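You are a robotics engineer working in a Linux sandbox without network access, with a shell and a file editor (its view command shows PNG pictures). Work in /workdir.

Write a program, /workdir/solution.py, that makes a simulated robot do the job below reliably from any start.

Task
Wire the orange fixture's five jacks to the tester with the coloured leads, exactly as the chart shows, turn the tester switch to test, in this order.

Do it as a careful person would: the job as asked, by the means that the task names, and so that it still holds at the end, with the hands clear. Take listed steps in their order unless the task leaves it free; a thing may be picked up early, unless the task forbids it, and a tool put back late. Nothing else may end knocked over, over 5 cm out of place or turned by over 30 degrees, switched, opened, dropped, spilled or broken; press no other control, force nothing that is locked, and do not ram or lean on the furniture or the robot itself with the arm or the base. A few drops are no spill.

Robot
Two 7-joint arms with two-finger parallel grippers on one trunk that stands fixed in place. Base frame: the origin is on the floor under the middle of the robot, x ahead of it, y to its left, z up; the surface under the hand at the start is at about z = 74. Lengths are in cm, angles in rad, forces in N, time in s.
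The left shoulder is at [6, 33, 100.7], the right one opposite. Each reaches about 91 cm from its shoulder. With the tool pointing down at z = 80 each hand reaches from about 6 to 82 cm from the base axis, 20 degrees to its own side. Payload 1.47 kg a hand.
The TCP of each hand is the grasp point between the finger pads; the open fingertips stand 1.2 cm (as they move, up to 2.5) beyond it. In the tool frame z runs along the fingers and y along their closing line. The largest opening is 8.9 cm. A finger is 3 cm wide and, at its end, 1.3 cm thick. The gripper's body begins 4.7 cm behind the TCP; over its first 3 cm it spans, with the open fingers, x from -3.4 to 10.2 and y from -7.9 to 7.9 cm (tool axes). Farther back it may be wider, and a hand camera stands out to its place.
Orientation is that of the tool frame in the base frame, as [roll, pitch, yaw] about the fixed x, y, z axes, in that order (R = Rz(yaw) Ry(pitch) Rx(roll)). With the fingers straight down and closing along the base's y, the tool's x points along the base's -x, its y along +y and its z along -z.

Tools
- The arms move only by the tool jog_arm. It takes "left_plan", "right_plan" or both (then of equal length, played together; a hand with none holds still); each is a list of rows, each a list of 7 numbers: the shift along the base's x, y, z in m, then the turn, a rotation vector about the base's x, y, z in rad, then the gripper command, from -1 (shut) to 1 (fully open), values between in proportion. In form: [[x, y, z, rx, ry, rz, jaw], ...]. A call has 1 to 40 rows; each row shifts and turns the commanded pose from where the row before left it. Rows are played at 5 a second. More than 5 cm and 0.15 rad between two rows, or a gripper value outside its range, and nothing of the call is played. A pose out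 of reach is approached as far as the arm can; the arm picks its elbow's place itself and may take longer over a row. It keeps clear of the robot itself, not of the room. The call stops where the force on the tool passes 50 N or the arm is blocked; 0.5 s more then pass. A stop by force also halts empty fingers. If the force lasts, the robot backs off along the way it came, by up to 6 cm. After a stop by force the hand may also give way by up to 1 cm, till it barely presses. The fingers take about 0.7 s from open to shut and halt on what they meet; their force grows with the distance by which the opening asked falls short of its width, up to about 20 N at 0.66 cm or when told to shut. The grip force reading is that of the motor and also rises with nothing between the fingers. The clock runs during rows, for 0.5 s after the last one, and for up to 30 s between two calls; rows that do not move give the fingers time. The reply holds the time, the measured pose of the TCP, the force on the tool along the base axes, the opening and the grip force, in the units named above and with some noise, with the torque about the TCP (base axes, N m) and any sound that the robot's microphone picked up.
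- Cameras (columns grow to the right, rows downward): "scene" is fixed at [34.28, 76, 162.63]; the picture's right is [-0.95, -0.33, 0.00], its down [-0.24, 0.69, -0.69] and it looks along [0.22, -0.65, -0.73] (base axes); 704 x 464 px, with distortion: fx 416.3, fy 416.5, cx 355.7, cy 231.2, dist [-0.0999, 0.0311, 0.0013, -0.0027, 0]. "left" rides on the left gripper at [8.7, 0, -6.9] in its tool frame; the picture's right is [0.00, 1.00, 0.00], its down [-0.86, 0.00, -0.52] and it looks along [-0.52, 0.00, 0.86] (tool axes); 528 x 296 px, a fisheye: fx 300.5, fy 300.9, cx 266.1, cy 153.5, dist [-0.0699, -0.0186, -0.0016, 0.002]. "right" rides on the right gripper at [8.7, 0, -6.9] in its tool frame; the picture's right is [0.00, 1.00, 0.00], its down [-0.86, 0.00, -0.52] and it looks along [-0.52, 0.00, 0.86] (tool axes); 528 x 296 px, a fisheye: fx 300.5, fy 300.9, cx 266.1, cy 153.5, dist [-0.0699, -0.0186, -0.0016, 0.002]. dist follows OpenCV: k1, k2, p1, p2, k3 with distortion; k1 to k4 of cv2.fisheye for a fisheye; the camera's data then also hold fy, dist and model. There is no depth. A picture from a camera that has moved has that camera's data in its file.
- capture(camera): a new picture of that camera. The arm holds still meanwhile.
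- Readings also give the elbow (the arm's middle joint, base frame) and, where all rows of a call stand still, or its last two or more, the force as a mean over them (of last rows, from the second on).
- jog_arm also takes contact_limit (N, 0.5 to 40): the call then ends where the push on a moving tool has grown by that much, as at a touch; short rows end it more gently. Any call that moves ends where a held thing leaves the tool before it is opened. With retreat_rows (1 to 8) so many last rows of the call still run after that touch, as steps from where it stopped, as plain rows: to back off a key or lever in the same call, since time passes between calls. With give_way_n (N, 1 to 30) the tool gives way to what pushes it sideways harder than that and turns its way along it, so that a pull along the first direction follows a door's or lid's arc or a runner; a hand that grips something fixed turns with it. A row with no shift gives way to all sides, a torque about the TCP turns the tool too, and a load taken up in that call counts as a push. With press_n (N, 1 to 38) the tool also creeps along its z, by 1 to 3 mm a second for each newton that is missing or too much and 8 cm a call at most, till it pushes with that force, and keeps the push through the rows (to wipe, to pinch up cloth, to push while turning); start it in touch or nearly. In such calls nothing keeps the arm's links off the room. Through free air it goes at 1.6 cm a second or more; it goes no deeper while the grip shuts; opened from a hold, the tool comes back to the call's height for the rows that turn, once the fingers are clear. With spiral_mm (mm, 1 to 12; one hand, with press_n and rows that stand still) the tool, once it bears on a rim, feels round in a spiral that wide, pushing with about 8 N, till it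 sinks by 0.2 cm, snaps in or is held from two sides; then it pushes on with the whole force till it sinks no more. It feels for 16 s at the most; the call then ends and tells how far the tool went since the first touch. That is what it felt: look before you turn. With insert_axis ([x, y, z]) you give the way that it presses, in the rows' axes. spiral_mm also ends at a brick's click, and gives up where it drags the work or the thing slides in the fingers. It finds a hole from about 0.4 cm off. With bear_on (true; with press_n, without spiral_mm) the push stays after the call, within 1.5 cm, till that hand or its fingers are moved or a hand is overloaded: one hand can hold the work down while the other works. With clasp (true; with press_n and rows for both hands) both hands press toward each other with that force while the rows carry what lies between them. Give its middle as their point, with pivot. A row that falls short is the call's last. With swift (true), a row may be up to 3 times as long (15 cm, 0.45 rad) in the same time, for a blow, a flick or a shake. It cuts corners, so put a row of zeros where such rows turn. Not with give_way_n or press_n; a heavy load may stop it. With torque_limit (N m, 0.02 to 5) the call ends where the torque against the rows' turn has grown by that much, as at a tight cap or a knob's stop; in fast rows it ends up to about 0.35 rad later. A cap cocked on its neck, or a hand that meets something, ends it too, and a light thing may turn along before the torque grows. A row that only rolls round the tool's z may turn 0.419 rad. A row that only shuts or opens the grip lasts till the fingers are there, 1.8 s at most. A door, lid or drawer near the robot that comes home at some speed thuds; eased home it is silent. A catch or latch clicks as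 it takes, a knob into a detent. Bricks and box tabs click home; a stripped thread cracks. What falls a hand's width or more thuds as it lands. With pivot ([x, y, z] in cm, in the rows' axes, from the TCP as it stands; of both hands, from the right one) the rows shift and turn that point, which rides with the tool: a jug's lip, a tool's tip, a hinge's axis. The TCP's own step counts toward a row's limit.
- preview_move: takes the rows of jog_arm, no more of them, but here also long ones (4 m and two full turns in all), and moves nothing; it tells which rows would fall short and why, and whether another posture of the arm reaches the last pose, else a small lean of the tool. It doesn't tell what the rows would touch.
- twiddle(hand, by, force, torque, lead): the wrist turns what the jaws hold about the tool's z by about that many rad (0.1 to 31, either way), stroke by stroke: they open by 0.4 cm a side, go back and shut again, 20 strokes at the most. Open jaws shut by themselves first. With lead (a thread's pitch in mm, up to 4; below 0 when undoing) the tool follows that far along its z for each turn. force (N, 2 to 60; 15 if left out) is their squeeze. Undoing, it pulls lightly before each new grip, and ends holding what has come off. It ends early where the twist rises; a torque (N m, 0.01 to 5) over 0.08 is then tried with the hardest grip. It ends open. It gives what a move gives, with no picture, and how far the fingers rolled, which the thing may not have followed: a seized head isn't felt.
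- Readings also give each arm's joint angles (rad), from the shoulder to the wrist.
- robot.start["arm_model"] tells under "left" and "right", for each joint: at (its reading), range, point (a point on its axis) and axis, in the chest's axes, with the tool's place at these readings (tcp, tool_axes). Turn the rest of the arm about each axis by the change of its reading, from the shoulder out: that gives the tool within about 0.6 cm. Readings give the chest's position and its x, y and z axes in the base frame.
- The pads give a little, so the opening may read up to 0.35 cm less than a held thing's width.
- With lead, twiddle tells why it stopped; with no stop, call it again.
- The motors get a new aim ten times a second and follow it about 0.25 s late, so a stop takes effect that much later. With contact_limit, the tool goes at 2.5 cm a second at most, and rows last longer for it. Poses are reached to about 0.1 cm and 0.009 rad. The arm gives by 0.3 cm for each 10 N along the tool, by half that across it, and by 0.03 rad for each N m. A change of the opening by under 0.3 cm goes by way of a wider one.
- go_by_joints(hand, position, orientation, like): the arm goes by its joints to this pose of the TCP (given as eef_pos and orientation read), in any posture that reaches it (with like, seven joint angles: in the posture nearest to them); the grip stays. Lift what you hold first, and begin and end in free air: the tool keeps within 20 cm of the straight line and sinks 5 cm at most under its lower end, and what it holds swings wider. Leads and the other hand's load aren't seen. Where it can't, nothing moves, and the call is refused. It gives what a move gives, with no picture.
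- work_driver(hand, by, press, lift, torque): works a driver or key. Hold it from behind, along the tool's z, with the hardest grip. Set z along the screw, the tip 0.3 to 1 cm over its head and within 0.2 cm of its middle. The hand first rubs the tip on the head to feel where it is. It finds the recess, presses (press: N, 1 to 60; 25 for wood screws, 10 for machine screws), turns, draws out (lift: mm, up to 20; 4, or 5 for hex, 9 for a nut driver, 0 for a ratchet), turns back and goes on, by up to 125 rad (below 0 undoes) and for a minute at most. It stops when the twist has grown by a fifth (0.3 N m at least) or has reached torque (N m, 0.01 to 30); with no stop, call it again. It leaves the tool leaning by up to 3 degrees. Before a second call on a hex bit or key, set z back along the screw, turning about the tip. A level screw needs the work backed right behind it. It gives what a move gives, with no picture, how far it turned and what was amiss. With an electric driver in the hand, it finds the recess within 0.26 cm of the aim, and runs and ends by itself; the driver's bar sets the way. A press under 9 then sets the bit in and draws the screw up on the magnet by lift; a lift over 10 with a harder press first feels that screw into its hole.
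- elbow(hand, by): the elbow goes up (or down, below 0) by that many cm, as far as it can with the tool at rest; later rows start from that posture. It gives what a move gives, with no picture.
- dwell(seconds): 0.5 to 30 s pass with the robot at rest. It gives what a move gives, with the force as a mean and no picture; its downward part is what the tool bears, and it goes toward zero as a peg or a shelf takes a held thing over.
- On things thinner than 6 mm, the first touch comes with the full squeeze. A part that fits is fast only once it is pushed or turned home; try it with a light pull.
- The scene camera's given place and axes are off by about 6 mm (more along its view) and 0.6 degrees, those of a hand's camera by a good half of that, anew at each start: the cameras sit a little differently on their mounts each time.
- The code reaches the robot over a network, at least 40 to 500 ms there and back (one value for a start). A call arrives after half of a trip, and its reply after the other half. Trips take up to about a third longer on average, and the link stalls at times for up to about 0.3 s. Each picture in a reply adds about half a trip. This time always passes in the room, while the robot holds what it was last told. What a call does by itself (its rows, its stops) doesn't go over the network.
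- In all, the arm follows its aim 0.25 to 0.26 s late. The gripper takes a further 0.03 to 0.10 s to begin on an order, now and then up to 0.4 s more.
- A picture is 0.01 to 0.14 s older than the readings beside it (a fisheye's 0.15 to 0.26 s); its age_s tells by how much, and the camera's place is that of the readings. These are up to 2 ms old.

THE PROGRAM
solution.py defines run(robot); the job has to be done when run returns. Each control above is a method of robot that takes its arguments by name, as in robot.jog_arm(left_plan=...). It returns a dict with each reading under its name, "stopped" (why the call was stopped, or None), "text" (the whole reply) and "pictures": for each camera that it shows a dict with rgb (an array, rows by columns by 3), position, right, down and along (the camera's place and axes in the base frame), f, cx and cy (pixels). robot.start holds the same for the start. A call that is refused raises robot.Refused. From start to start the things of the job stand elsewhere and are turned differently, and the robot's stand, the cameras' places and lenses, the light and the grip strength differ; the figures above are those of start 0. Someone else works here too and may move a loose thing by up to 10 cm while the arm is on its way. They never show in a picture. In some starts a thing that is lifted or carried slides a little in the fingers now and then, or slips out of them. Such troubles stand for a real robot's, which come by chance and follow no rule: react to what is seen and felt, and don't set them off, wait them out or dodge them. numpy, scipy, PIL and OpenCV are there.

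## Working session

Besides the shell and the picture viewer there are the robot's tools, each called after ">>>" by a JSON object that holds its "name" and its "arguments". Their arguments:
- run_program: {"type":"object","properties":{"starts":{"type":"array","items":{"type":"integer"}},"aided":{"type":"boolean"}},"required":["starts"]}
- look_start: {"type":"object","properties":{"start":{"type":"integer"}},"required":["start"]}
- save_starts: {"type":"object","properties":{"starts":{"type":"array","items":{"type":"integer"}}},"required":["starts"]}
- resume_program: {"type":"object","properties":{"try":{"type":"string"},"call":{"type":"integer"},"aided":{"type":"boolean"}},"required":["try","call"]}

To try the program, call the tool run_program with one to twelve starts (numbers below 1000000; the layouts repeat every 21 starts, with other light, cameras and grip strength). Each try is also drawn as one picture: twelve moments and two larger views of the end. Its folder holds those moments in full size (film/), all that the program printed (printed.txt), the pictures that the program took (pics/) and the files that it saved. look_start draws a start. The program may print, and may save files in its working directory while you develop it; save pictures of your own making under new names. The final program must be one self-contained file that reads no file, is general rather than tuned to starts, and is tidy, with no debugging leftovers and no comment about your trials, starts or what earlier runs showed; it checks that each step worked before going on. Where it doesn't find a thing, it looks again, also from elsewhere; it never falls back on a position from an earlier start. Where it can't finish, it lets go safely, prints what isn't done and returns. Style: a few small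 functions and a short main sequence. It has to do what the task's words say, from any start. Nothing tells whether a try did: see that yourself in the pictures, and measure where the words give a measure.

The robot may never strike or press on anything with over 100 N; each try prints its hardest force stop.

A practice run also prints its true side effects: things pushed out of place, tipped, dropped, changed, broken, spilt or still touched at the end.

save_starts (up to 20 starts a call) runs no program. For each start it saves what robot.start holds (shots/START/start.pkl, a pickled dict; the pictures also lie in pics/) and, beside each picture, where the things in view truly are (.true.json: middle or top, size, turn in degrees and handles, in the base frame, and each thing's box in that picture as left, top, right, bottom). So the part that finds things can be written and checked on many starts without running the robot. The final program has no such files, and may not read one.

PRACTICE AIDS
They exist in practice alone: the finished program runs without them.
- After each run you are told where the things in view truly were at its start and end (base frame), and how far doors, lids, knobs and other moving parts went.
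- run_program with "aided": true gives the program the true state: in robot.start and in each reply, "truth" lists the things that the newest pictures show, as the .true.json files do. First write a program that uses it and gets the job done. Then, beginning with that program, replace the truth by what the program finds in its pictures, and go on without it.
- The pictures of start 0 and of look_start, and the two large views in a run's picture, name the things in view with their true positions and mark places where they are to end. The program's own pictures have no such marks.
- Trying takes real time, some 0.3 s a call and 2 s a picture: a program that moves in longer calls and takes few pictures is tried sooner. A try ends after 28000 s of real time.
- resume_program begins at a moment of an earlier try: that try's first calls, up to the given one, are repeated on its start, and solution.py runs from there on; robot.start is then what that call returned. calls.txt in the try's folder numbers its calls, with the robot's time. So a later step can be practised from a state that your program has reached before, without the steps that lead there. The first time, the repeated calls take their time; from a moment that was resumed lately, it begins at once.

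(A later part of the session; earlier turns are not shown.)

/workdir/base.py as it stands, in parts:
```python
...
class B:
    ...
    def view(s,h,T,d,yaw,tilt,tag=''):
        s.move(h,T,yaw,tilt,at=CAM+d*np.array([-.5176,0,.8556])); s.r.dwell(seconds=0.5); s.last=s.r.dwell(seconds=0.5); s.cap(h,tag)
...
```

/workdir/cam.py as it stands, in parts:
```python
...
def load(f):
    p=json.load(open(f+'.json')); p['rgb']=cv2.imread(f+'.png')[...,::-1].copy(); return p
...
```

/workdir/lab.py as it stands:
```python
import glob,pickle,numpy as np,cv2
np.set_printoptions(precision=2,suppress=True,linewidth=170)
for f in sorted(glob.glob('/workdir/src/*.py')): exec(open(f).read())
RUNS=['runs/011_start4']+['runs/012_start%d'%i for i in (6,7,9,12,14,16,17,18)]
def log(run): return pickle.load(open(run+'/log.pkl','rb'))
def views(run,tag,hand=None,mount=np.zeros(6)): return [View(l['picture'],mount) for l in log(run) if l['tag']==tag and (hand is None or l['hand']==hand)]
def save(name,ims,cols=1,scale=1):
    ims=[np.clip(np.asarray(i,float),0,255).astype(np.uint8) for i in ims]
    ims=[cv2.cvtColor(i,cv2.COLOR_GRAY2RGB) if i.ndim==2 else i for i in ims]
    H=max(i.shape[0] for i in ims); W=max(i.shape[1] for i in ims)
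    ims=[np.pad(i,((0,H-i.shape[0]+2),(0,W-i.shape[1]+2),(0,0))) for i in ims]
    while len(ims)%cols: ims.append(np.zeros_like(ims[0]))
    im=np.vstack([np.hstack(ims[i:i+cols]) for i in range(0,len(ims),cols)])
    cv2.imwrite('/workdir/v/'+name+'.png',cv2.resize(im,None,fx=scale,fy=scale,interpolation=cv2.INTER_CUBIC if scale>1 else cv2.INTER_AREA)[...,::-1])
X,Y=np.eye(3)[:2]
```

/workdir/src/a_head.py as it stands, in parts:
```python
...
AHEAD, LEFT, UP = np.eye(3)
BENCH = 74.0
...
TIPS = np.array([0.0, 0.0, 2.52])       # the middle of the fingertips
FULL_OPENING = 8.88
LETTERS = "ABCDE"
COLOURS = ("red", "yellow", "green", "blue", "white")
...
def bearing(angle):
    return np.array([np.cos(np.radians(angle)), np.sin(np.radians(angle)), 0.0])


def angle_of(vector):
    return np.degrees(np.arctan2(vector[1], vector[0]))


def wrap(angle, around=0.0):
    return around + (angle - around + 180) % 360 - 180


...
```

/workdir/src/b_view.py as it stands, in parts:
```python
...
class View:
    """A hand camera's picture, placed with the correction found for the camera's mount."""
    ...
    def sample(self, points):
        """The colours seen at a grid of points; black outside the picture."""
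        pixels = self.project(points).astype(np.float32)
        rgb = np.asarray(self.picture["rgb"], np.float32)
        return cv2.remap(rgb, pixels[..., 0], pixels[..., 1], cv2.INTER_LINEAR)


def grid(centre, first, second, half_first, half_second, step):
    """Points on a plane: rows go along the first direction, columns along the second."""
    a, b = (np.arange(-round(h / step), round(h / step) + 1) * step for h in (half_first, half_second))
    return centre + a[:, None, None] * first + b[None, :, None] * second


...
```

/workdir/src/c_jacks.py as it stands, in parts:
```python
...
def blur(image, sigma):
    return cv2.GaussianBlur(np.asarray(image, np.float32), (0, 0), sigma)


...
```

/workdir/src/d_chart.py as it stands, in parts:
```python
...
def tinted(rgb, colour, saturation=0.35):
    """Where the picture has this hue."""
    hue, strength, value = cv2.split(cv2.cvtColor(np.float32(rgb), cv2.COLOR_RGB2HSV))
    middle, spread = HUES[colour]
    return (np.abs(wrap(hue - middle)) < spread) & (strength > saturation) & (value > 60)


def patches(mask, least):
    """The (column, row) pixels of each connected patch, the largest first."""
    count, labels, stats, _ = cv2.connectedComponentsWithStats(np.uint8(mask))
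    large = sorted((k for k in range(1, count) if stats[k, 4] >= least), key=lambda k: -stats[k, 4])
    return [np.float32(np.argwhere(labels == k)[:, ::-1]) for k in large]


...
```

View /workdir/v/a.png

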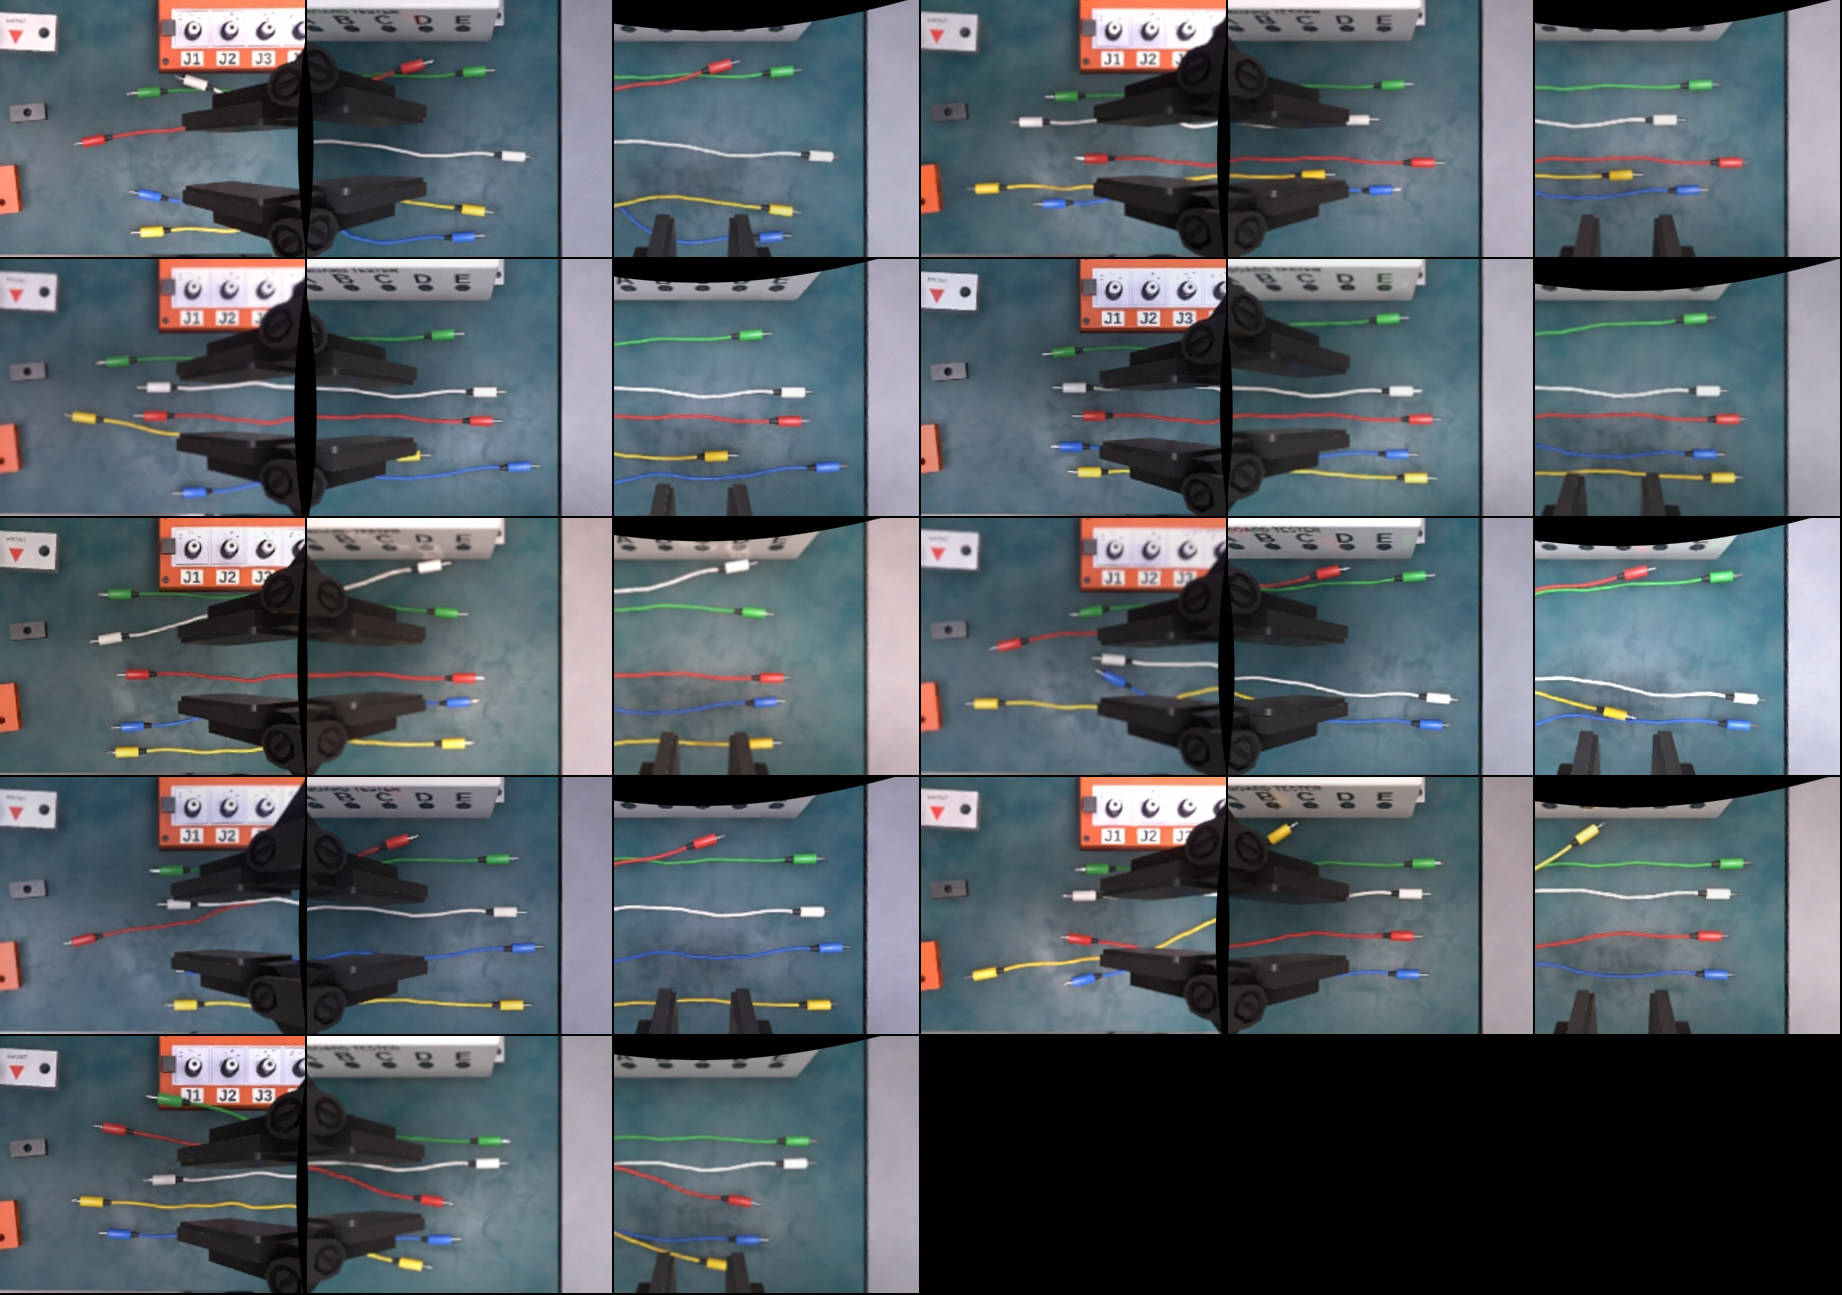

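```bash
cd /workdir && grep -h -i -o "spiral.\{0,400\}" runs/00[5-8]*/printed.txt | head -5; grep -l spiral runs/*/solution.py; tail -c 1500 runs/007_start0/printed.txt; cat e5.py | tail -40
```

```text
runs/006_start0/solution.py
9 145.3 ]
hold [-0.11 -0.05  0.57] [-179.34   44.81  145.3 ]
hold [ 0.01 -0.05  0.51] [179.28  44.92 144.73]
zero [ 0.05 -0.05  0.52]
zero [ 0.05 -0.05  0.52]
zero [ 0.05 -0.05  0.52]
dx 0.0005 [ 0.05 -0.05  0.52]
dx 0.0005 [0.14 0.   0.55]
dx 0.0005 [ 0.25 -0.08  0.54]
dx -0.0005 [0.14 0.   0.54]
dx -0.0005 [ 0.04 -0.03  0.51]
dx -0.0005 [-0.07  0.03  0.51]
dx 0.002 [ 0.15 -0.02  0.51]
dx -0.002 [0.02 0.07 0.52]
dx 0.005 [ 0.47 -0.01  0.51]
dx -0.005 [0.   0.03 0.49]
dz 0.002 [0.01 0.03 0.66]
dz -0.002 [0.02 0.04 0.51]
dz 0.01 [-0.08  0.13  1.39]
dz -0.01 [0.04 0.11 0.49]
dz 0.002 [0.08 0.03 0.67]
dz -0.002 [-0.04  0.11  0.48]
try [0, 0] 3 [-0.01 -0.02  0.3 ] [ 0.11 -0.05 -0.5 ] [-0.2, -1.5, 0.6] [179.68  45.32 144.79]
try [0.06, 0] 3 [ 0.06 -0.    0.33] [ 0.07 -0.03 -0.5 ] [0.2, 0.4, 0.6] [179.28  44.92 144.5 ]
try [-0.06, 0] 3 [-0.01 -0.05  0.24] [ 0.05 -0.02 -0.52] [-0.4, 0.1, 0.2] [179.28  44.92 144.5 ]
try [0, 0.06] 3 [-0.01 -0.01  0.24] [ 0.02 -0.01 -0.54] [-0.3, -1.2, 0.7] [179.11  45.09 144.5 ]
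try [0, -0.06] 3 [0.03 0.02 0.23] [ 0.01 -0.08 -0.24] [0.0, 0.5, 0.1] [179.74  44.81 144.9 ]
try [-0.12, 0] 3 [-0.1   0.02  0.25] [-0.02  0.   -0.58] [0.0, -0.6, -1.2] [179.51  44.98 144.9 ]
try [0.12, 0] 3 [ 0.2  -0.06  0.26] [ 0.2  -0.08 -0.16] [-1.0, -0.1, 1.0] [179.51  45.09 144.79]
try [0, 0.12] 3 [-0.08  0.04  0.3 ] [-0.15  0.12 -0.28] [0.0, -0.7, -0.3] [179.62  45.09 144.79]
try [0, -0.12] 3 [-0.13 -0.13  0.15] [-0.13 -0.05 -0.21] [1.3, 0.0, 0.6] [179.51  44.98 144.79]
def run(robot):
    b=B(robot); b.ang['left']=[145,-45]; b.jaw['left']=-1; h='left'
    tip=np.array([1.49,0,4.67]); J=np.array([67.15,12.62,78.3])+[-0.09,0.01,0]
    def T():
        P,R=b.pose(h); return P+R@tip-J
    b.show=lambda *a,**k:None
    for i in range(4):
        b.move(h,J+[0,0,0.5],at=tip); print('hold',T(),np.degrees(b.last['left_orientation']))
    for i in range(3):
        b.jog(h,[[0,0,0,0,0,0,-1]]); print('zero',T())
    for d in (0.0005,0.0005,0.0005,-0.0005,-0.0005,-0.0005,0.002,-0.002,0.005,-0.005):
        b.jog(h,[[d,0,0,0,0,0,-1]]); print('dx',d,T())
    for d in (0.002,-0.002,0.01,-0.01,0.002,-0.002):
        b.jog(h,[[0,0,d,0,0,0,-1]]); print('dz',d,T())
    for o in ([0,0],[.06,0],[-.06,0],[0,.06],[0,-.06],[-.12,0],[.12,0],[0,.12],[0,-.12]):
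        for i in range(4):
            e=np.r_[o,0.25]-T()
            if np.abs(e[:2]).max()<0.02 and abs(e[2])<0.15: break
            b.jog(h,[[*e/100,0,0,0,-1]])
        s=T(); r=b.jog(h,[[0,0,-0.002,0,0,0,-1]]*5,contact_limit=3); print('try',o,i,s,T(),r['left_wrist_force'],np.degrees(b.last['left_orientation']))
        b.jog(h,[[0,0,(0.3-T()[2])/100,0,0,0,-1]])
```

```bash
cd /workdir && cat > src/e_plugs.py <<'EOF'
# ---------------------------------------------------------------- finding the plugs

def disc(size):
    return cv2.getStructuringElement(cv2.MORPH_ELLIPSE, (size, size))


def lead_mask(rgb, colour):
    """Where a picture with 0.1 cm pixels shows a lead of this colour."""
    if colour != "white":
        return np.uint8(tinted(rgb, colour, 0.4 if colour == "blue" else 0.28))
    pale = blur(rgb.min(-1), 0.7)
    ground = cv2.morphologyEx(pale, cv2.MORPH_OPEN, disc(21))
    crest = cv2.dilate(pale, disc(7))
    return np.uint8((pale > 0.8 * rgb.max(-1)) & (pale > 1.2 * ground + 20) & (2 * pale > ground + crest))


class Plug:
    """A loose plug: the middle of its barrel and the bearing of its pin."""

    def __init__(self, colour, middle, heading):
        self.colour, self.middle, self.heading = colour, middle, heading


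class Survey:
    """What a view shows of the bench round a place: the leads, and where there is no room."""

    def __init__(self, view, centre, half_depth, half_width):
        self.view = view
        self.points = grid(np.array([*centre[:2], BENCH + RADIUS]), AHEAD, LEFT, half_depth, half_width, 0.1)
        self.rgb = view.sample(self.points)
        self.leads = {colour: lead_mask(self.rgb, colour) for colour in COLOURS}
        ground = np.float32(cv2.medianBlur(np.uint8(self.rgb), 61))
        odd = np.abs(blur(self.rgb, 0.8) - ground).max(-1) > 15 + 0.35 * ground.mean(-1)
        self.taken = np.uint8(odd | tinted(self.rgb, "orange") | np.any(list(self.leads.values()), 0))

    def at(self, image, places):
        """The values of one of the survey's images at these places."""
        cells = np.rint((places - self.points[0, 0])[..., :2] / 0.1).astype(int)
        cells = np.clip(cells, 0, np.array(image.shape[:2]) - 1)
        return image[cells[..., 0], cells[..., 1]]

    def strip(self, image, place, heading, start, end, half_width):
        """An image's values on a strip that runs along a heading, from and to so far beyond a place."""
        along, across = bearing(heading), bearing(heading + 90)
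        return self.at(image, grid(place + (start + end) / 2 * along, along, across, (end - start) / 2, half_width, 0.1))

    def plugs(self, colour):
        """The barrels of this colour that have a black boot and a cable behind them."""
        mask, value, found = self.leads[colour], self.rgb.max(-1), []
        barrels = cv2.morphologyEx(cv2.morphologyEx(mask, cv2.MORPH_CLOSE, disc(3)), cv2.MORPH_OPEN, disc(7))
        for pixels in patches(barrels, 170):
            (column, row), sides, angle = cv2.minAreaRect(pixels)
            if not (20 < max(sides) < 40 and min(sides) < 19):
                continue
            axis = np.linalg.svd(pixels - pixels.mean(0), full_matrices=False)[2][0]
            middle = self.points[0, 0] + 0.1 * np.array([*pixels.mean(0)[::-1], 0])
            boot = max(sides) / 20 + 0.25
            shade, heading = min((self.strip(value, middle, h, -boot - 0.5, -boot, 0.2).mean(), h)
                                 for h in (angle_of(axis[::-1]), angle_of(-axis[::-1])))
            cable = self.strip(mask, middle, heading, -boot - 3, -boot - 1, 0.8).any(1).mean()
            if shade < 0.55 * self.strip(value, middle, heading, -1, 1, 0.3).mean() and cable > 0.3:
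                found.append(Plug(colour, middle, heading))
        return found


EOF
sed -i 's/^FULL_OPENING = 8.88/FULL_OPENING = 8.88\nRADIUS, BARREL, PIN = 0.6, 2.8, 1.4     # a plug'"'"'s radius, and the lengths of its barrel and pin/' src/a_head.py
cat > t9.py <<'EOF'
from lab import *
import time
rows=pickle.load(open('rows.pkl','rb'))
ims=[];E={}
for r in RUNS:
    T=[t for t in log(r)[-1]['things'] if 'plug' in t['name']]
    for l in log(r):
        if l['tag'] not in('survey','close','survey0','find'): continue
        m,y,p,mount=rows[r,l['hand']]
        v=View(l['picture'],mount); t0=time.time()
        S=Survey(v,np.array([m[0]-11,m[1]+(13 if l['hand']=='left' else -8)]),16,22)
        im=S.rgb.copy(); 
        for c in COLOURS:
            for pl in S.plugs(c):
                ctr=pl.middle+0.2*bearing(pl.heading)
                t=min((t for t in T if c in t['name']),key=lambda t:np.linalg.norm(t['centre']-ctr)); d=t['centre']-ctr
                e=[d@bearing(pl.heading),d@bearing(pl.heading+90),wrap(t['yaw']+90-pl.heading)]
                if np.abs(e[:2]).max()>(0.8 if l['tag']=='find' else 0.35) or abs(e[2])>8: print(r,l['tag'],l['hand'],c,pl.middle,np.array(e),t['centre'],t['tilt'])
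                else: E.setdefault((l['tag'],l['hand']),[]).append(e)
                q=((pl.middle-S.points[0,0])/0.1)[1::-1]; cv2.arrowedLine(im,tuple(q.astype(int)),tuple((q+40*bearing(pl.heading)[1::-1]).astype(int)),(255,0,255),2)
        if l['tag']=='survey0' or (l['tag']=='survey' and l['hand']=='left'):
            ims.append(im[::-1,::-1]); k=S.taken[...,None]*np.array([90,90,90.])
            for c,col in zip(COLOURS,((255,0,0),(255,255,0),(0,255,0),(0,0,255),(255,255,255))): k[S.leads[c]>0]=col
            ims.append(k[::-1,::-1])
for k,e in E.items(): print(k,len(e),np.mean(e,0),np.std(e,0))
print(time.time()-t0)
save('a',ims[:24],4,0.9)
EOF
python3 t9.py
```

```text
runs/011_start4 find right red [ 59.37 -19.14  74.6 ] [ -0.06  -0.11 171.84] [59.3, -19.3, 74.6] 88
runs/011_start4 find right white [ 48.15 -31.76  74.6 ] [ -0.16  -0.04 178.16] [48.1, -31.8, 74.6] 90
runs/011_start4 find left red [49.54 31.39 74.6 ] [ -0.09   0.02 179.46] [49.5, 31.5, 74.6] 90
runs/011_start4 find left white [56.9  18.75 74.6 ] [  -0.11    0.23 -171.11] [56.7, 18.9, 74.8] 83
runs/011_start4 survey left red [49.52 31.34 74.6 ] [ -0.03  -0.01 179.61] [49.5, 31.5, 74.6] 90
runs/011_start4 survey left yellow [38.17 24.01 74.6 ] [  0.19  -0.05 179.27] [38.2, 24.4, 74.6] 90
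runs/011_start4 survey left white [56.78 18.64 74.6 ] [   0.02    0.15 -169.12] [56.7, 18.9, 74.8] 83
runs/011_start4 close left red [49.55 31.23 74.6 ] [  0.08  -0.   179.29] [49.5, 31.5, 74.6] 90
runs/011_start4 close left red [49.61 31.35 74.6 ] [  -0.03    0.08 -179.34] [49.5, 31.5, 74.6] 90
runs/011_start4 close left red [49.45 31.53 74.6 ] [ -0.24  -0.05 177.91] [49.5, 31.5, 74.6] 90
runs/011_start4 close left yellow [38.06 24.18 74.6 ] [  0.01  -0.17 176.93] [38.2, 24.4, 74.6] 90
runs/011_start4 close left white [56.65 18.73 74.6 ] [  -0.03    0.01 -165.26] [56.7, 18.9, 74.8] 83
runs/011_start4 survey right red [ 59.28 -19.01  74.6 ] [  0.09  -0.05 173.79] [59.3, -19.3, 74.6] 88
runs/011_start4 survey right yellow [ 41.34 -26.59  74.6 ] [   0.1     0.11 -179.96] [41.4, -26.9, 74.6] 90
runs/011_start4 survey right white [ 48.04 -31.69  74.6 ] [ -0.09   0.07 179.83] [48.1, -31.8, 74.6] 90
runs/011_start4 close right blue [ 37.9  -25.16  74.6 ] [ 0.35  0.15 -1.98] [38.1, -25.7, 74.6] 90
runs/011_start4 close right white [ 48.08 -31.46  74.6 ] [  0.14   0.04 179.99] [48.1, -31.8, 74.6] 90
runs/011_start4 close right red [ 59.41 -18.86  74.6 ] [  0.22  -0.18 177.39] [59.3, -19.3, 74.6] 88
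runs/011_start4 close right yellow [ 41.38 -26.48  74.6 ] [  0.21   0.08 179.91] [41.4, -26.9, 74.6] 90
runs/011_start4 close right white [ 48.12 -31.57  74.6 ] [  0.03  -0.01 179.14] [48.1, -31.8, 74.6] 90
runs/011_start4 survey0 right red [ 59.28 -19.07  74.6 ] [  0.03  -0.04 172.37] [59.3, -19.3, 74.6] 88
runs/011_start4 survey0 right yellow [ 41.35 -26.59  74.6 ] [  0.11   0.08 178.43] [41.4, -26.9, 74.6] 90
runs/011_start4 survey0 right white [ 48.05 -31.72  74.6 ] [ -0.13   0.06 179.24] [48.1, -31.8, 74.6] 90
runs/012_start6 find right red [ 52.45 -20.2   74.6 ] [ -0.    -0.15 179.37] [52.3, -20.4, 74.6] 90
runs/012_start6 find right yellow [50.88 -6.65 74.6 ] [  0.05  -0.18 178.17] [50.7, -6.9, 74.6] 90
runs/012_start6 find right blue [ 49.01 -14.97  74.6 ] [  0.02  -0.12 178.56] [48.9, -15.2, 74.6] 90
runs/012_start6 find right white [ 57.82 -12.17  74.6 ] [ -0.08  -0.22 178.56] [57.6, -12.3, 74.6] 90
runs/012_start6 find left red [52.35 31.36 74.6 ] [  -0.16    0.05 -175.36] [52.3, 31.4, 74.6] 90
runs/012_start6 find left yellow [48.64 44.98 74.6 ] [  -0.28    0.04 -178.  ] [48.6, 44.9, 74.6] 90
runs/012_start6 survey left red [52.34 31.27 74.6 ] [  -0.07    0.04 -177.13] [52.3, 31.4, 74.6] 90
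runs/012_start6 survey left yellow [48.6  44.92 74.6 ] [  -0.22    0.   -179.81] [48.6, 44.9, 74.6] 90
runs/012_start6 close left yellow [48.61 44.91 74.6 ] [  -0.21    0.01 -178.54] [48.6, 44.9, 74.6] 90
runs/012_start6 close left yellow [48.53 45.04 74.6 ] [  -0.34   -0.07 -178.24] [48.6, 44.9, 74.6] 90
runs/012_start6 close left red [52.39 31.29 74.6 ] [  -0.09    0.09 -177.  ] [52.3, 31.4, 74.6] 90
runs/012_start6 close left yellow [48.66 44.99 74.6 ] [ -0.28   0.06 179.35] [48.6, 44.9, 74.6] 90
runs/012_start6 survey right red [ 52.45 -20.23  74.6 ] [  -0.02   -0.15 -179.88] [52.3, -20.4, 74.6] 90
runs/012_start6 survey right yellow [50.96 -6.66 74.6 ] [  0.03  -0.26 177.95] [50.7, -6.9, 74.6] 90
runs/012_start6 survey right blue [ 49.   -14.94  74.6 ] [   0.06   -0.1  -178.86] [48.9, -15.2, 74.6] 90
runs/012_start6 close right red [ 52.42 -20.09  74.6 ] [  0.11  -0.12 179.  ] [52.3, -20.4, 74.6] 90
runs/012_start6 close right red [ 52.39 -20.08  74.6 ] [  0.11  -0.09 177.42] [52.3, -20.4, 74.6] 90
runs/012_start6 close right blue [ 48.92 -14.76  74.6 ] [  0.24  -0.05 178.61] [48.9, -15.2, 74.6] 90
runs/012_start6 close right white [ 57.75 -11.86  74.6 ] [   0.24   -0.15 -179.96] [57.6, -12.3, 74.6] 90
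runs/012_start6 close right yellow [50.91 -6.55 74.6 ] [  0.14  -0.22 177.53] [50.7, -6.9, 74.6] 90
runs/012_start6 close right green [ 62.25 -16.53  74.6 ] [-0.05 -0.36 -0.39] [61.9, -16.7, 74.6] 90
runs/012_start6 close right blue [ 49.04 -15.05  74.6 ] [  -0.05   -0.14 -179.55] [48.9, -15.2, 74.6] 90
runs/012_start6 close right white [ 57.87 -12.16  74.6 ] [  -0.07   -0.28 -179.56] [57.6, -12.3, 74.6] 90
runs/012_start6 survey0 right red [ 52.47 -20.3   74.6 ] [ -0.1   -0.17 179.  ] [52.3, -20.4, 74.6] 90
runs/012_start6 survey0 right yellow [50.9  -6.62 74.6 ] [  0.07  -0.21 175.46] [50.7, -6.9, 74.6] 90
runs/012_start6 survey0 right blue [ 49.   -14.95  74.6 ] [   0.05   -0.11 -178.26] [48.9, -15.2, 74.6] 90
runs/012_start6 survey0 right white [ 57.77 -12.18  74.6 ] [  -0.08   -0.17 -179.  ] [57.6, -12.3, 74.6] 90
runs/012_start7 find right red [47.46 -7.74 74.6 ] [ -0.04  -0.06 173.03] [47.4, -7.9, 74.6] 90
runs/012_start7 find right yellow [43.04  1.35 74.6 ] [   0.04   -0.05 -179.95] [43.0, 1.1, 74.6] 90
runs/012_start7 find right blue [ 42.01 -12.39  74.6 ] [ -0.02  -0.33 177.74] [41.7, -12.6, 74.6] 90
runs/012_start7 find right white [51.04 -8.24 74.6 ] [  -0.04   -0.04 -178.36] [51.0, -8.4, 74.6] 90
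runs/012_start7 find left red [47.68 43.9  74.6 ] [  -0.2     0.08 -176.75] [47.6, 43.9, 74.6] 90
runs/012_start7 find left yellow [47.51 52.75 74.6 ] [  -0.37    0.08 -179.31] [47.4, 52.6, 74.6] 90
runs/012_start7 survey left red [47.63 43.65 74.6 ] [   0.05    0.03 -177.91] [47.6, 43.9, 74.6] 90
runs/012_start7 survey left yellow [47.41 52.55 74.6 ] [ -0.16   0.01 179.18] [47.4, 52.6, 74.6] 90
runs/012_start7 close left yellow [47.47 52.55 74.6 ] [  -0.16    0.07 -179.87] [47.4, 52.6, 74.6] 90
runs/012_start7 close left red [47.68 43.7  74.6 ] [   0.      0.08 -177.96] [47.6, 43.9, 74.6] 90
runs/012_start7 close left yellow [47.49 52.61 74.6 ] [ -0.22   0.09 179.71] [47.4, 52.6, 74.6] 90
runs/012_start7 close left red [47.68 43.92 74.6 ] [  -0.22    0.08 -176.46] [47.6, 43.9, 74.6] 90
runs/012_start7 close left yellow [47.45 52.87 74.6 ] [  -0.48    0.01 -178.44] [47.4, 52.6, 74.6] 90
runs/012_start7 close left white [51.33 43.57 74.6 ] [-0.38  0.23  0.95] [51.1, 43.4, 74.6] 90
runs/012_start7 survey right red [47.43 -7.82 74.6 ] [ -0.12  -0.03 173.  ] [47.4, -7.9, 74.6] 90
runs/012_start7 survey right blue [ 41.72 -12.56  74.6 ] [  -0.16   -0.02 -178.38] [41.7, -12.6, 74.6] 90
runs/012_start7 survey right white [51.03 -8.32 74.6 ] [  -0.12   -0.03 -180.  ] [51.0, -8.4, 74.6] 90
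runs/012_start7 close right red [47.48 -7.69 74.6 ] [  0.01  -0.07 174.87] [47.4, -7.9, 74.6] 90
runs/012_start7 close right blue [ 41.73 -12.35  74.6 ] [  0.05  -0.05 179.76] [41.7, -12.6, 74.6] 90
runs/012_start7 close right white [51.13 -8.02 74.6 ] [   0.19   -0.13 -179.27] [51.0, -8.4, 74.6] 90
runs/012_start7 close right red [47.53 -7.63 74.6 ] [  0.07  -0.13 173.  ] [47.4, -7.9, 74.6] 90
runs/012_start7 close right blue [ 41.78 -12.38  74.6 ] [   0.01   -0.1  -179.57] [41.7, -12.6, 74.6] 90
runs/012_start7 close right white [51.18 -8.09 74.6 ] [   0.11   -0.18 -179.93] [51.0, -8.4, 74.6] 90
runs/012_start7 close right red [47.49 -7.79 74.6 ] [ -0.09  -0.09 172.37] [47.4, -7.9, 74.6] 90
runs/012_start7 close right yellow [43.09  1.4  74.6 ] [  0.09  -0.1  179.16] [43.0, 1.1, 74.6] 90
runs/012_start7 close right white [51.13 -8.24 74.6 ] [ -0.04  -0.13 179.33] [51.0, -8.4, 74.6] 90
runs/012_start7 survey0 right red [47.39 -7.94 74.6 ] [ -0.24   0.01 174.51] [47.4, -7.9, 74.6] 90
runs/012_start7 survey0 right yellow [43.04  1.2  74.6 ] [ -0.11  -0.05 179.25] [43.0, 1.1, 74.6] 90
runs/012_start7 survey0 right blue [ 41.68 -12.7   74.6 ] [  -0.3     0.02 -178.15] [41.7, -12.6, 74.6] 90
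runs/012_start7 survey0 right white [50.98 -8.49 74.6 ] [ -0.29   0.02 179.44] [51.0, -8.4, 74.6] 90
runs/012_start7 survey0 right white [64.15  5.28 74.6 ] [-14.9   12.     4.65] [51.0, -8.4, 74.6] 90
runs/012_start7 survey0 right white [64.23  0.43 74.6 ] [  7.67 -13.82 175.91] [51.0, -8.4, 74.6] 90
runs/012_start9 find right red [47.75 -9.83 74.6 ] [  0.07  -0.15 177.49] [47.6, -10.1, 74.6] 90
runs/012_start9 find right green [60.28 -5.8  74.6 ] [   0.09   -0.2  -179.18] [60.1, -6.1, 74.6] 90
runs/012_start9 find right blue [43.38 -6.96 74.6 ] [  0.04  -0.18 179.42] [43.2, -7.2, 74.6] 90
runs/012_start9 find right white [51.3 -7.5 74.6] [  -0.     -0.2  -179.91] [51.1, -7.7, 74.6] 90
runs/012_start9 find left red [47.55 41.85 74.6 ] [  -0.35   -0.05 -176.36] [47.6, 41.7, 74.6] 90
runs/012_start9 find left yellow [40.54 42.4  74.6 ] [  -0.3    -0.06 -179.63] [40.6, 42.3, 74.6] 90
runs/012_start9 find left green [55.48 45.59 74.6 ] [  -0.29   -0.02 -176.69] [55.5, 45.5, 74.6] 90
runs/012_start9 find left white [65.32 22.71 74.6 ] [-12.97  22.29  85.2 ] [51.1, 44.1, 74.6] 90
runs/012_start9 survey left red [47.55 41.54 74.6 ] [  -0.04   -0.05 -177.36] [47.6, 41.7, 74.6] 90
runs/012_start9 survey left yellow [40.55 42.09 74.6 ] [   0.01   -0.04 -179.61] [40.6, 42.3, 74.6] 90
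runs/012_start9 survey left green [55.53 45.33 74.6 ] [  -0.03    0.01 -179.89] [55.5, 45.5, 74.6] 90
runs/012_start9 close left green [55.76 45.44 74.6 ] [  -0.11    0.25 -178.78] [55.5, 45.5, 74.6] 90
runs/012_start9 close left yellow [40.5  42.12 74.6 ] [  -0.01   -0.1  -178.63] [40.6, 42.3, 74.6] 90
runs/012_start9 close left green [55.54 45.45 74.6 ] [  -0.15    0.03 -179.43] [55.5, 45.5, 74.6] 90
runs/012_start9 close left red [47.58 41.55 74.6 ] [  -0.05   -0.02 -178.19] [47.6, 41.7, 74.6] 90
runs/012_start9 close left yellow [40.54 42.13 74.6 ] [  -0.03   -0.06 -179.32] [40.6, 42.3, 74.6] 90
runs/012_start9 close left green [55.52 45.4  74.6 ] [  -0.09    0.01 -178.93] [55.5, 45.5, 74.6] 90
runs/012_start9 survey right red [47.66 -9.96 74.6 ] [ -0.06  -0.06 177.25] [47.6, -10.1, 74.6] 90
runs/012_start9 survey right yellow [40.41 -9.36 74.6 ] [ -0.06  -0.11 168.93] [40.3, -9.5, 74.6] 90
runs/012_start9 survey right green [60.21 -5.92 74.6 ] [ -0.03  -0.13 179.77] [60.1, -6.1, 74.6] 90
runs/012_start9 survey right blue [43.28 -7.07 74.6 ] [ -0.07  -0.08 178.52] [43.2, -7.2, 74.6] 90
runs/012_start9 survey right white [51.2  -7.66 74.6 ] [  -0.16   -0.1  -180.  ] [51.1, -7.7, 74.6] 90
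runs/012_start9 close right red [47.75 -9.76 74.6 ] [  0.14  -0.15 178.  ] [47.6, -10.1, 74.6] 90
runs/012_start9 close right yellow [40.4 -9.2 74.6] [  0.1   -0.1  170.31] [40.3, -9.5, 74.6] 90
runs/012_start9 close right green [60.32 -5.72 74.6 ] [   0.17   -0.23 -176.68] [60.1, -6.1, 74.6] 90
runs/012_start9 close right white [66.11  2.72 74.6 ] [  16.98    6.22 -104.89] [51.1, -7.7, 74.6] 90
runs/012_start9 close right red [47.76 -9.79 74.6 ] [  0.11  -0.15 178.28] [47.6, -10.1, 74.6] 90
runs/012_start9 close right yellow [40.45 -9.24 74.6 ] [  0.06  -0.15 169.86] [40.3, -9.5, 74.6] 90
runs/012_start9 close right green [60.32 -5.74 74.6 ] [   0.15   -0.24 -178.27] [60.1, -6.1, 74.6] 90
runs/012_start9 close right blue [43.35 -6.92 74.6 ] [  0.08  -0.15 178.29] [43.2, -7.2, 74.6] 90
runs/012_start9 close right white [51.3  -7.38 74.6 ] [   0.12   -0.2  -179.85] [51.1, -7.7, 74.6] 90
runs/012_start9 survey0 right red [47.7  -9.97 74.6 ] [ -0.07  -0.1  177.68] [47.6, -10.1, 74.6] 90
runs/012_start9 survey0 right yellow [40.37 -9.4  74.6 ] [ -0.1   -0.07 169.45] [40.3, -9.5, 74.6] 90
runs/012_start9 survey0 right green [60.23 -5.96 74.6 ] [ -0.07  -0.14 179.13] [60.1, -6.1, 74.6] 90
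runs/012_start9 survey0 right blue [43.3  -7.14 74.6 ] [  -0.14   -0.1  -179.9 ] [43.2, -7.2, 74.6] 90
runs/012_start9 survey0 right white [51.2  -7.65 74.6 ] [ -0.15  -0.1  179.83] [51.1, -7.7, 74.6] 90
runs/012_start12 find right red [ 52.55 -15.31  74.6 ] [  0.19   0.05 179.03] [52.6, -15.7, 74.6] 90
runs/012_start12 find right yellow [ 44.42 -14.    74.6 ] [  0.2    0.06 169.7 ] [44.5, -14.4, 74.6] 90
runs/012_start12 find right blue [ 49.57 -14.58  74.6 ] [   0.12    0.01 -179.7 ] [49.6, -14.9, 74.6] 90
runs/012_start12 find left red [52.53 35.95 74.6 ] [  -0.05   -0.06 -176.84] [52.6, 36.1, 74.6] 90
runs/012_start12 find left yellow [42.83 37.3  74.6 ] [ -0.11  -0.17 179.4 ] [43.0, 37.4, 74.6] 90
runs/012_start12 find left yellow [42.97 33.15 74.6 ] [-4.44  0.22 -0.56] [43.0, 37.4, 74.6] 90
runs/012_start12 survey left red [52.53 35.8  74.6 ] [   0.09   -0.07 -177.86] [52.6, 36.1, 74.6] 90
runs/012_start12 survey left yellow [42.84 37.14 74.6 ] [  0.05  -0.17 179.32] [43.0, 37.4, 74.6] 90
runs/012_start12 close left yellow [42.73 37.01 74.6 ] [   0.18   -0.28 -179.49] [43.0, 37.4, 74.6] 90
runs/012_start12 close left red [52.61 35.84 74.6 ] [   0.06    0.   -179.03] [52.6, 36.1, 74.6] 90
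runs/012_start12 close left yellow [42.89 37.13 74.6 ] [  0.06  -0.12 178.45] [43.0, 37.4, 74.6] 90
runs/012_start12 close left red [52.6  35.84 74.6 ] [   0.06   -0.01 -177.63] [52.6, 36.1, 74.6] 90
runs/012_start12 close left yellow [42.82 37.14 74.6 ] [  0.05  -0.19 178.9 ] [43.0, 37.4, 74.6] 90
runs/012_start12 survey right red [ 52.57 -15.33  74.6 ] [  0.17   0.03 177.91] [52.6, -15.7, 74.6] 90
runs/012_start12 survey right yellow [ 44.42 -13.99  74.6 ] [  0.21   0.07 170.61] [44.5, -14.4, 74.6] 90
runs/012_start12 survey right blue [ 49.52 -14.47  74.6 ] [   0.23    0.06 -179.83] [49.6, -14.9, 74.6] 90
runs/012_start12 close right red [ 52.57 -15.26  74.6 ] [  0.24   0.03 178.09] [52.6, -15.7, 74.6] 90
runs/012_start12 close right yellow [ 44.38 -13.94  74.6 ] [  0.27   0.08 168.03] [44.5, -14.4, 74.6] 90
runs/012_start12 close right red [ 52.6  -15.26  74.6 ] [   0.24    0.01 -179.94] [52.6, -15.7, 74.6] 90
runs/012_start12 close right yellow [ 44.43 -14.    74.6 ] [  0.2    0.05 168.72] [44.5, -14.4, 74.6] 90
runs/012_start12 close right blue [ 49.57 -14.51  74.6 ] [  0.19   0.01 179.85] [49.6, -14.9, 74.6] 90
runs/012_start12 survey0 right red [ 52.57 -15.4   74.6 ] [  0.1    0.03 178.  ] [52.6, -15.7, 74.6] 90
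runs/012_start12 survey0 right yellow [ 44.41 -14.09  74.6 ] [  0.11   0.08 169.8 ] [44.5, -14.4, 74.6] 90
runs/012_start12 survey0 right yellow [44.45 -5.21 74.6 ] [  8.98   0.53 174.98] [44.5, -14.4, 74.6] 90
runs/012_start12 survey0 right blue [ 49.53 -14.58  74.6 ] [  0.12   0.05 179.4 ] [49.6, -14.9, 74.6] 90
runs/012_start14 find right yellow [48.19 -5.92 74.6 ] [  0.07   0.06 177.15] [48.2, -6.2, 74.6] 90
runs/012_start14 find right green [ 65.16 -19.25  74.6 ] [ -0.13   0.13 178.32] [65.3, -19.3, 74.6] 90
runs/012_start14 find right white [ 50.05 -22.31  74.6 ] [ -0.22   0.05 142.95] [50.1, -22.3, 74.6] 90
runs/012_start14 find left red [56.5 42.  74.6] [  -0.08    0.19 -174.64] [56.3, 42.1, 74.6] 90
runs/012_start14 find left yellow [49.12 44.98 74.6 ] [  -0.19    0.12 -177.33] [49.0, 45.0, 74.6] 90
runs/012_start14 find left green [60.66 31.8  74.6 ] [   0.12    0.12 -176.8 ] [60.5, 32.1, 74.6] 90
runs/012_start14 survey left red [56.33 41.86 74.6 ] [   0.04   -0.03 -179.42] [56.3, 42.1, 74.6] 90
runs/012_start14 survey left yellow [48.96 44.76 74.6 ] [  0.04  -0.04 179.62] [49.0, 45.0, 74.6] 90
runs/012_start14 survey left green [60.46 31.7  74.6 ] [  0.19  -0.11 179.47] [60.5, 32.1, 74.6] 90
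runs/012_start14 survey left blue [52.02 28.77 74.6 ] [ 0.18 -0.02 -8.45] [52.2, 29.1, 74.6] 88
runs/012_start14 close left yellow [48.95 44.62 74.6 ] [   0.18   -0.05 -178.67] [49.0, 45.0, 74.6] 90
runs/012_start14 close left red [56.32 42.1  74.6 ] [  -0.2     0.02 -179.6 ] [56.3, 42.1, 74.6] 90
runs/012_start14 close left yellow [48.96 45.03 74.6 ] [ -0.23  -0.03 177.06] [49.0, 45.0, 74.6] 90
runs/012_start14 close left green [60.49 31.89 74.6 ] [  0.    -0.05 179.95] [60.5, 32.1, 74.6] 90
runs/012_start14 close left white [54.42 29.51 74.6 ] [-0.38 -0.21  3.83] [54.6, 29.3, 74.6] 90
runs/012_start14 close left red [56.33 42.07 74.6 ] [  -0.16    0.02 -177.02] [56.3, 42.1, 74.6] 90
runs/012_start14 close left yellow [48.95 45.04 74.6 ] [ -0.25  -0.05 179.95] [49.0, 45.0, 74.6] 90
runs/012_start14 close left green [60.48 31.85 74.6 ] [   0.04   -0.06 -178.41] [60.5, 32.1, 74.6] 90
runs/012_start14 close left blue [52.14 28.94 74.6 ] [-0.03  0.02 -8.19] [52.2, 29.1, 74.6] 88
runs/012_start14 survey right green [ 65.19 -19.16  74.6 ] [ -0.05   0.09 179.54] [65.3, -19.3, 74.6] 90
runs/012_start14 survey right white [ 49.99 -22.28  74.6 ] [ -0.19   0.11 142.22] [50.1, -22.3, 74.6] 90
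runs/012_start14 survey right white [70.25  2.41 74.6 ] [25.98 16.81 -2.48] [54.6, 29.3, 74.6] 90
runs/012_start14 close right green [ 65.47 -18.97  74.6 ] [   0.12   -0.18 -177.58] [65.3, -19.3, 74.6] 90
runs/012_start14 close right white [ 50.12 -22.03  74.6 ] [  0.07   0.01 143.37] [50.1, -22.3, 74.6] 90
runs/012_start14 close right yellow [48.24 -5.97 74.6 ] [  0.04   0.01 178.27] [48.2, -6.2, 74.6] 90
runs/012_start14 survey0 right yellow [48.16 -5.86 74.6 ] [  0.13   0.1  176.17] [48.2, -6.2, 74.6] 90
runs/012_start14 survey0 right green [ 65.16 -19.2   74.6 ] [ -0.08   0.13 178.47] [65.3, -19.3, 74.6] 90
runs/012_start14 survey0 right white [ 49.96 -22.34  74.6 ] [ -0.25   0.14 142.69] [50.1, -22.3, 74.6] 90
runs/012_start16 find right red [64.52 -7.35 74.6 ] [ -0.16  -0.03 170.68] [64.5, -7.4, 74.7] 88
runs/012_start16 find right red [63.08 -3.46 74.6 ] [ -4.38   0.01 -13.9 ] [64.5, -7.4, 74.7] 88
runs/012_start16 find right yellow [ 44.11 -21.55  74.6 ] [ -0.15   0.09 170.42] [44.2, -21.6, 74.6] 90
runs/012_start16 find right blue [ 51.22 -23.05  74.6 ] [ -0.14   0.07 179.33] [51.3, -23.1, 74.6] 90
runs/012_start16 find left red [51.94 42.58 74.6 ] [  -0.06    0.12 -175.69] [51.8, 42.7, 74.6] 90
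runs/012_start16 find left yellow [43.84 29.91 74.6 ] [   0.09    0.14 -179.09] [43.7, 30.2, 74.6] 90
runs/012_start16 survey left red [51.94 42.53 74.6 ] [  -0.01    0.1  -179.58] [51.8, 42.7, 74.6] 90
runs/012_start16 survey left yellow [43.82 29.83 74.6 ] [  0.18   0.11 179.78] [43.7, 30.2, 74.6] 90
runs/012_start16 close left red [51.99 42.55 74.6 ] [  -0.02    0.15 -179.64] [51.8, 42.7, 74.6] 90
runs/012_start16 close left red [51.87 42.76 74.6 ] [  -0.25    0.08 -178.99] [51.8, 42.7, 74.6] 90
runs/012_start16 close left yellow [43.78 29.92 74.6 ] [   0.08    0.07 -179.76] [43.7, 30.2, 74.6] 90
runs/012_start16 close left red [51.92 42.79 74.6 ] [  -0.27    0.13 -177.4 ] [51.8, 42.7, 74.6] 90
runs/012_start16 survey right red [64.51 -7.34 74.6 ] [ -0.15  -0.03 169.34] [64.5, -7.4, 74.7] 88
runs/012_start16 survey right yellow [ 44.1  -21.58  74.6 ] [ -0.18   0.1  172.05] [44.2, -21.6, 74.6] 90
runs/012_start16 survey right blue [ 51.24 -23.07  74.6 ] [  -0.17    0.06 -179.36] [51.3, -23.1, 74.6] 90
runs/012_start16 close right yellow [ 44.1  -21.37  74.6 ] [  0.03   0.1  170.23] [44.2, -21.6, 74.6] 90
runs/012_start16 close right blue [ 51.26 -22.83  74.6 ] [  0.07   0.03 179.15] [51.3, -23.1, 74.6] 90
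runs/012_start16 close right yellow [ 44.07 -21.47  74.6 ] [ -0.07   0.13 169.72] [44.2, -21.6, 74.6] 90
runs/012_start16 close right blue [ 51.18 -22.9   74.6 ] [  0.01   0.11 179.21] [51.3, -23.1, 74.6] 90
runs/012_start16 survey0 right red [64.52 -7.34 74.6 ] [ -0.15  -0.04 169.41] [64.5, -7.4, 74.7] 88
runs/012_start16 survey0 right yellow [ 44.14 -21.62  74.6 ] [ -0.21   0.06 170.94] [44.2, -21.6, 74.6] 90
runs/012_start16 survey0 right blue [ 51.25 -23.09  74.6 ] [  -0.19    0.05 -179.29] [51.3, -23.1, 74.6] 90
runs/012_start17 find right red [ 52.82 -17.77  74.6 ] [ -0.17  -0.12 179.  ] [52.7, -17.8, 74.6] 90
runs/012_start17 find right green [ 61.59 -16.7   74.6 ] [ -4.01   0.1  177.31] [61.8, -20.5, 74.6] 90
runs/012_start17 find right blue [ 48.1  -18.49  74.6 ] [ -0.08  -0.09 179.96] [48.0, -18.6, 74.6] 90
runs/012_start17 find right white [ 58.17 -18.89  74.6 ] [ -0.2   -0.17 176.98] [58.0, -18.9, 74.6] 90
runs/012_start17 find left red [52.01 33.46 74.6 ] [  -0.18    0.11 -175.83] [51.9, 33.5, 74.6] 89
runs/012_start17 find left green [60.72 27.07 74.6 ] [  -4.43   -0.21 -178.82] [60.6, 31.3, 74.6] 90
runs/012_start17 survey left red [51.96 33.25 74.6 ] [   0.04    0.09 -176.74] [51.9, 33.5, 74.6] 89
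runs/012_start17 close left red [52.25 33.22 74.6 ] [   0.03    0.39 -175.99] [51.9, 33.5, 74.6] 89
runs/012_start17 close left yellow [47.95 45.18 74.6 ] [-0.09  0.44 -1.31] [47.5, 45.2, 74.6] 90
runs/012_start17 close left green [61.02 30.97 74.6 ] [ 0.13  0.41 -0.7 ] [60.6, 31.3, 74.6] 90
runs/012_start17 survey right red [ 52.81 -17.74  74.6 ] [ -0.14  -0.11 179.98] [52.7, -17.8, 74.6] 90
runs/012_start17 survey right blue [ 48.01 -18.52  74.6 ] [ -0.12  -0.01 179.85] [48.0, -18.6, 74.6] 90
runs/012_start17 survey right white [ 58.09 -18.89  74.6 ] [ -0.19  -0.09 179.44] [58.0, -18.9, 74.6] 90
runs/012_start17 close right blue [ 48.02 -18.29  74.6 ] [  0.11  -0.01 179.38] [48.0, -18.6, 74.6] 90
runs/012_start17 close right white [ 58.16 -18.64  74.6 ] [   0.07   -0.15 -178.71] [58.0, -18.9, 74.6] 90
runs/012_start17 survey0 right red [ 52.8  -17.84  74.6 ] [  -0.23   -0.1  -179.37] [52.7, -17.8, 74.6] 90
runs/012_start17 survey0 right yellow [65.42 -2.42 74.6 ] [-0.   -0.03 14.25] [65.5, -2.6, 74.7] 88
runs/012_start17 survey0 right blue [ 47.99 -18.6   74.6 ] [ -0.2    0.01 179.52] [48.0, -18.6, 74.6] 90
runs/012_start17 survey0 right white [ 58.07 -18.98  74.6 ] [ -0.28  -0.07 177.48] [58.0, -18.9, 74.6] 90
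runs/012_start18 find right red [ 52.2 -11.6  74.6] [   0.03   -0.16 -179.05] [52.0, -11.8, 74.6] 90
runs/012_start18 find right white [ 56.91 -18.64  74.6 ] [ -0.26  -0.21 177.23] [56.7, -18.6, 74.6] 90
runs/012_start18 find left red [60.7  39.03 74.6 ] [  -0.24    0.1  -177.77] [60.6, 39.0, 74.6] 90
runs/012_start18 find left green [65.52 33.21 74.6 ] [-1.62  1.82 16.88] [63.4, 32.3, 77.3] 92
runs/012_start18 survey left red [60.61 38.86 74.6 ] [  -0.07    0.03 -178.32] [60.6, 39.0, 74.6] 90
runs/012_start18 survey left green [64.18 31.86 74.6 ] [0.13 0.83 9.79] [63.4, 32.3, 77.3] 92
runs/012_start18 close left red [60.56 38.79 74.6 ] [  0.02  -0.01 179.51] [60.6, 39.0, 74.6] 90
runs/012_start18 close left red [60.61 38.88 74.6 ] [  -0.08    0.03 -179.58] [60.6, 39.0, 74.6] 90
runs/012_start18 close left red [60.56 38.98 74.6 ] [  -0.17   -0.03 -179.31] [60.6, 39.0, 74.6] 90
runs/012_start18 close left green [63.27 32.24 74.6 ] [-0.12 -0.12 11.17] [63.4, 32.3, 77.3] 92
runs/012_start18 survey right red [ 52.18 -11.59  74.6 ] [  0.03  -0.15 179.58] [52.0, -11.8, 74.6] 90
runs/012_start18 survey right white [ 56.83 -18.65  74.6 ] [ -0.25  -0.13 179.14] [56.7, -18.6, 74.6] 90
runs/012_start18 close right red [ 52.19 -11.51  74.6 ] [   0.12   -0.13 -179.04] [52.0, -11.8, 74.6] 90
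runs/012_start18 close right white [ 56.9  -18.57  74.6 ] [  -0.17   -0.2  -178.91] [56.7, -18.6, 74.6] 90
runs/012_start18 close right red [ 52.19 -11.57  74.6 ] [   0.06   -0.15 -179.26] [52.0, -11.8, 74.6] 90
runs/012_start18 close right green [ 59.42 -14.39  74.6 ] [ -4.71   0.03 178.59] [59.5, -18.9, 74.6] 90
runs/012_start18 close right white [ 56.93 -18.67  74.6 ] [ -0.28  -0.23 178.61] [56.7, -18.6, 74.6] 90
runs/012_start18 survey0 right red [ 52.13 -11.66  74.6 ] [  -0.04   -0.11 -179.95] [52.0, -11.8, 74.6] 90
runs/012_start18 survey0 right white [ 56.81 -18.72  74.6 ] [ -0.33  -0.1  177.39] [56.7, -18.6, 74.6] 90
('find', 'right') 12 [-0.06 -0.06 -0.31] [0.12 0.11 1.3 ]
('find', 'left') 24 [-0.18  0.09  0.81] [0.15 0.11 1.91]
('survey', 'left') 22 [-0.02  0.   -0.21] [0.12 0.09 1.58]
('close', 'left') 38 [-0.07  0.03 -0.38] [0.15 0.12 1.92]
('survey', 'right') 14 [-0.02 -0.01  0.24] [0.12 0.11 0.93]
('close', 'right') 22 [ 0.09 -0.09  0.64] [0.13 0.1  1.34]
('survey0', 'right') 12 [-0.09 -0.02 -0.26] [0.14 0.1  1.29]
0.1489100456237793
```

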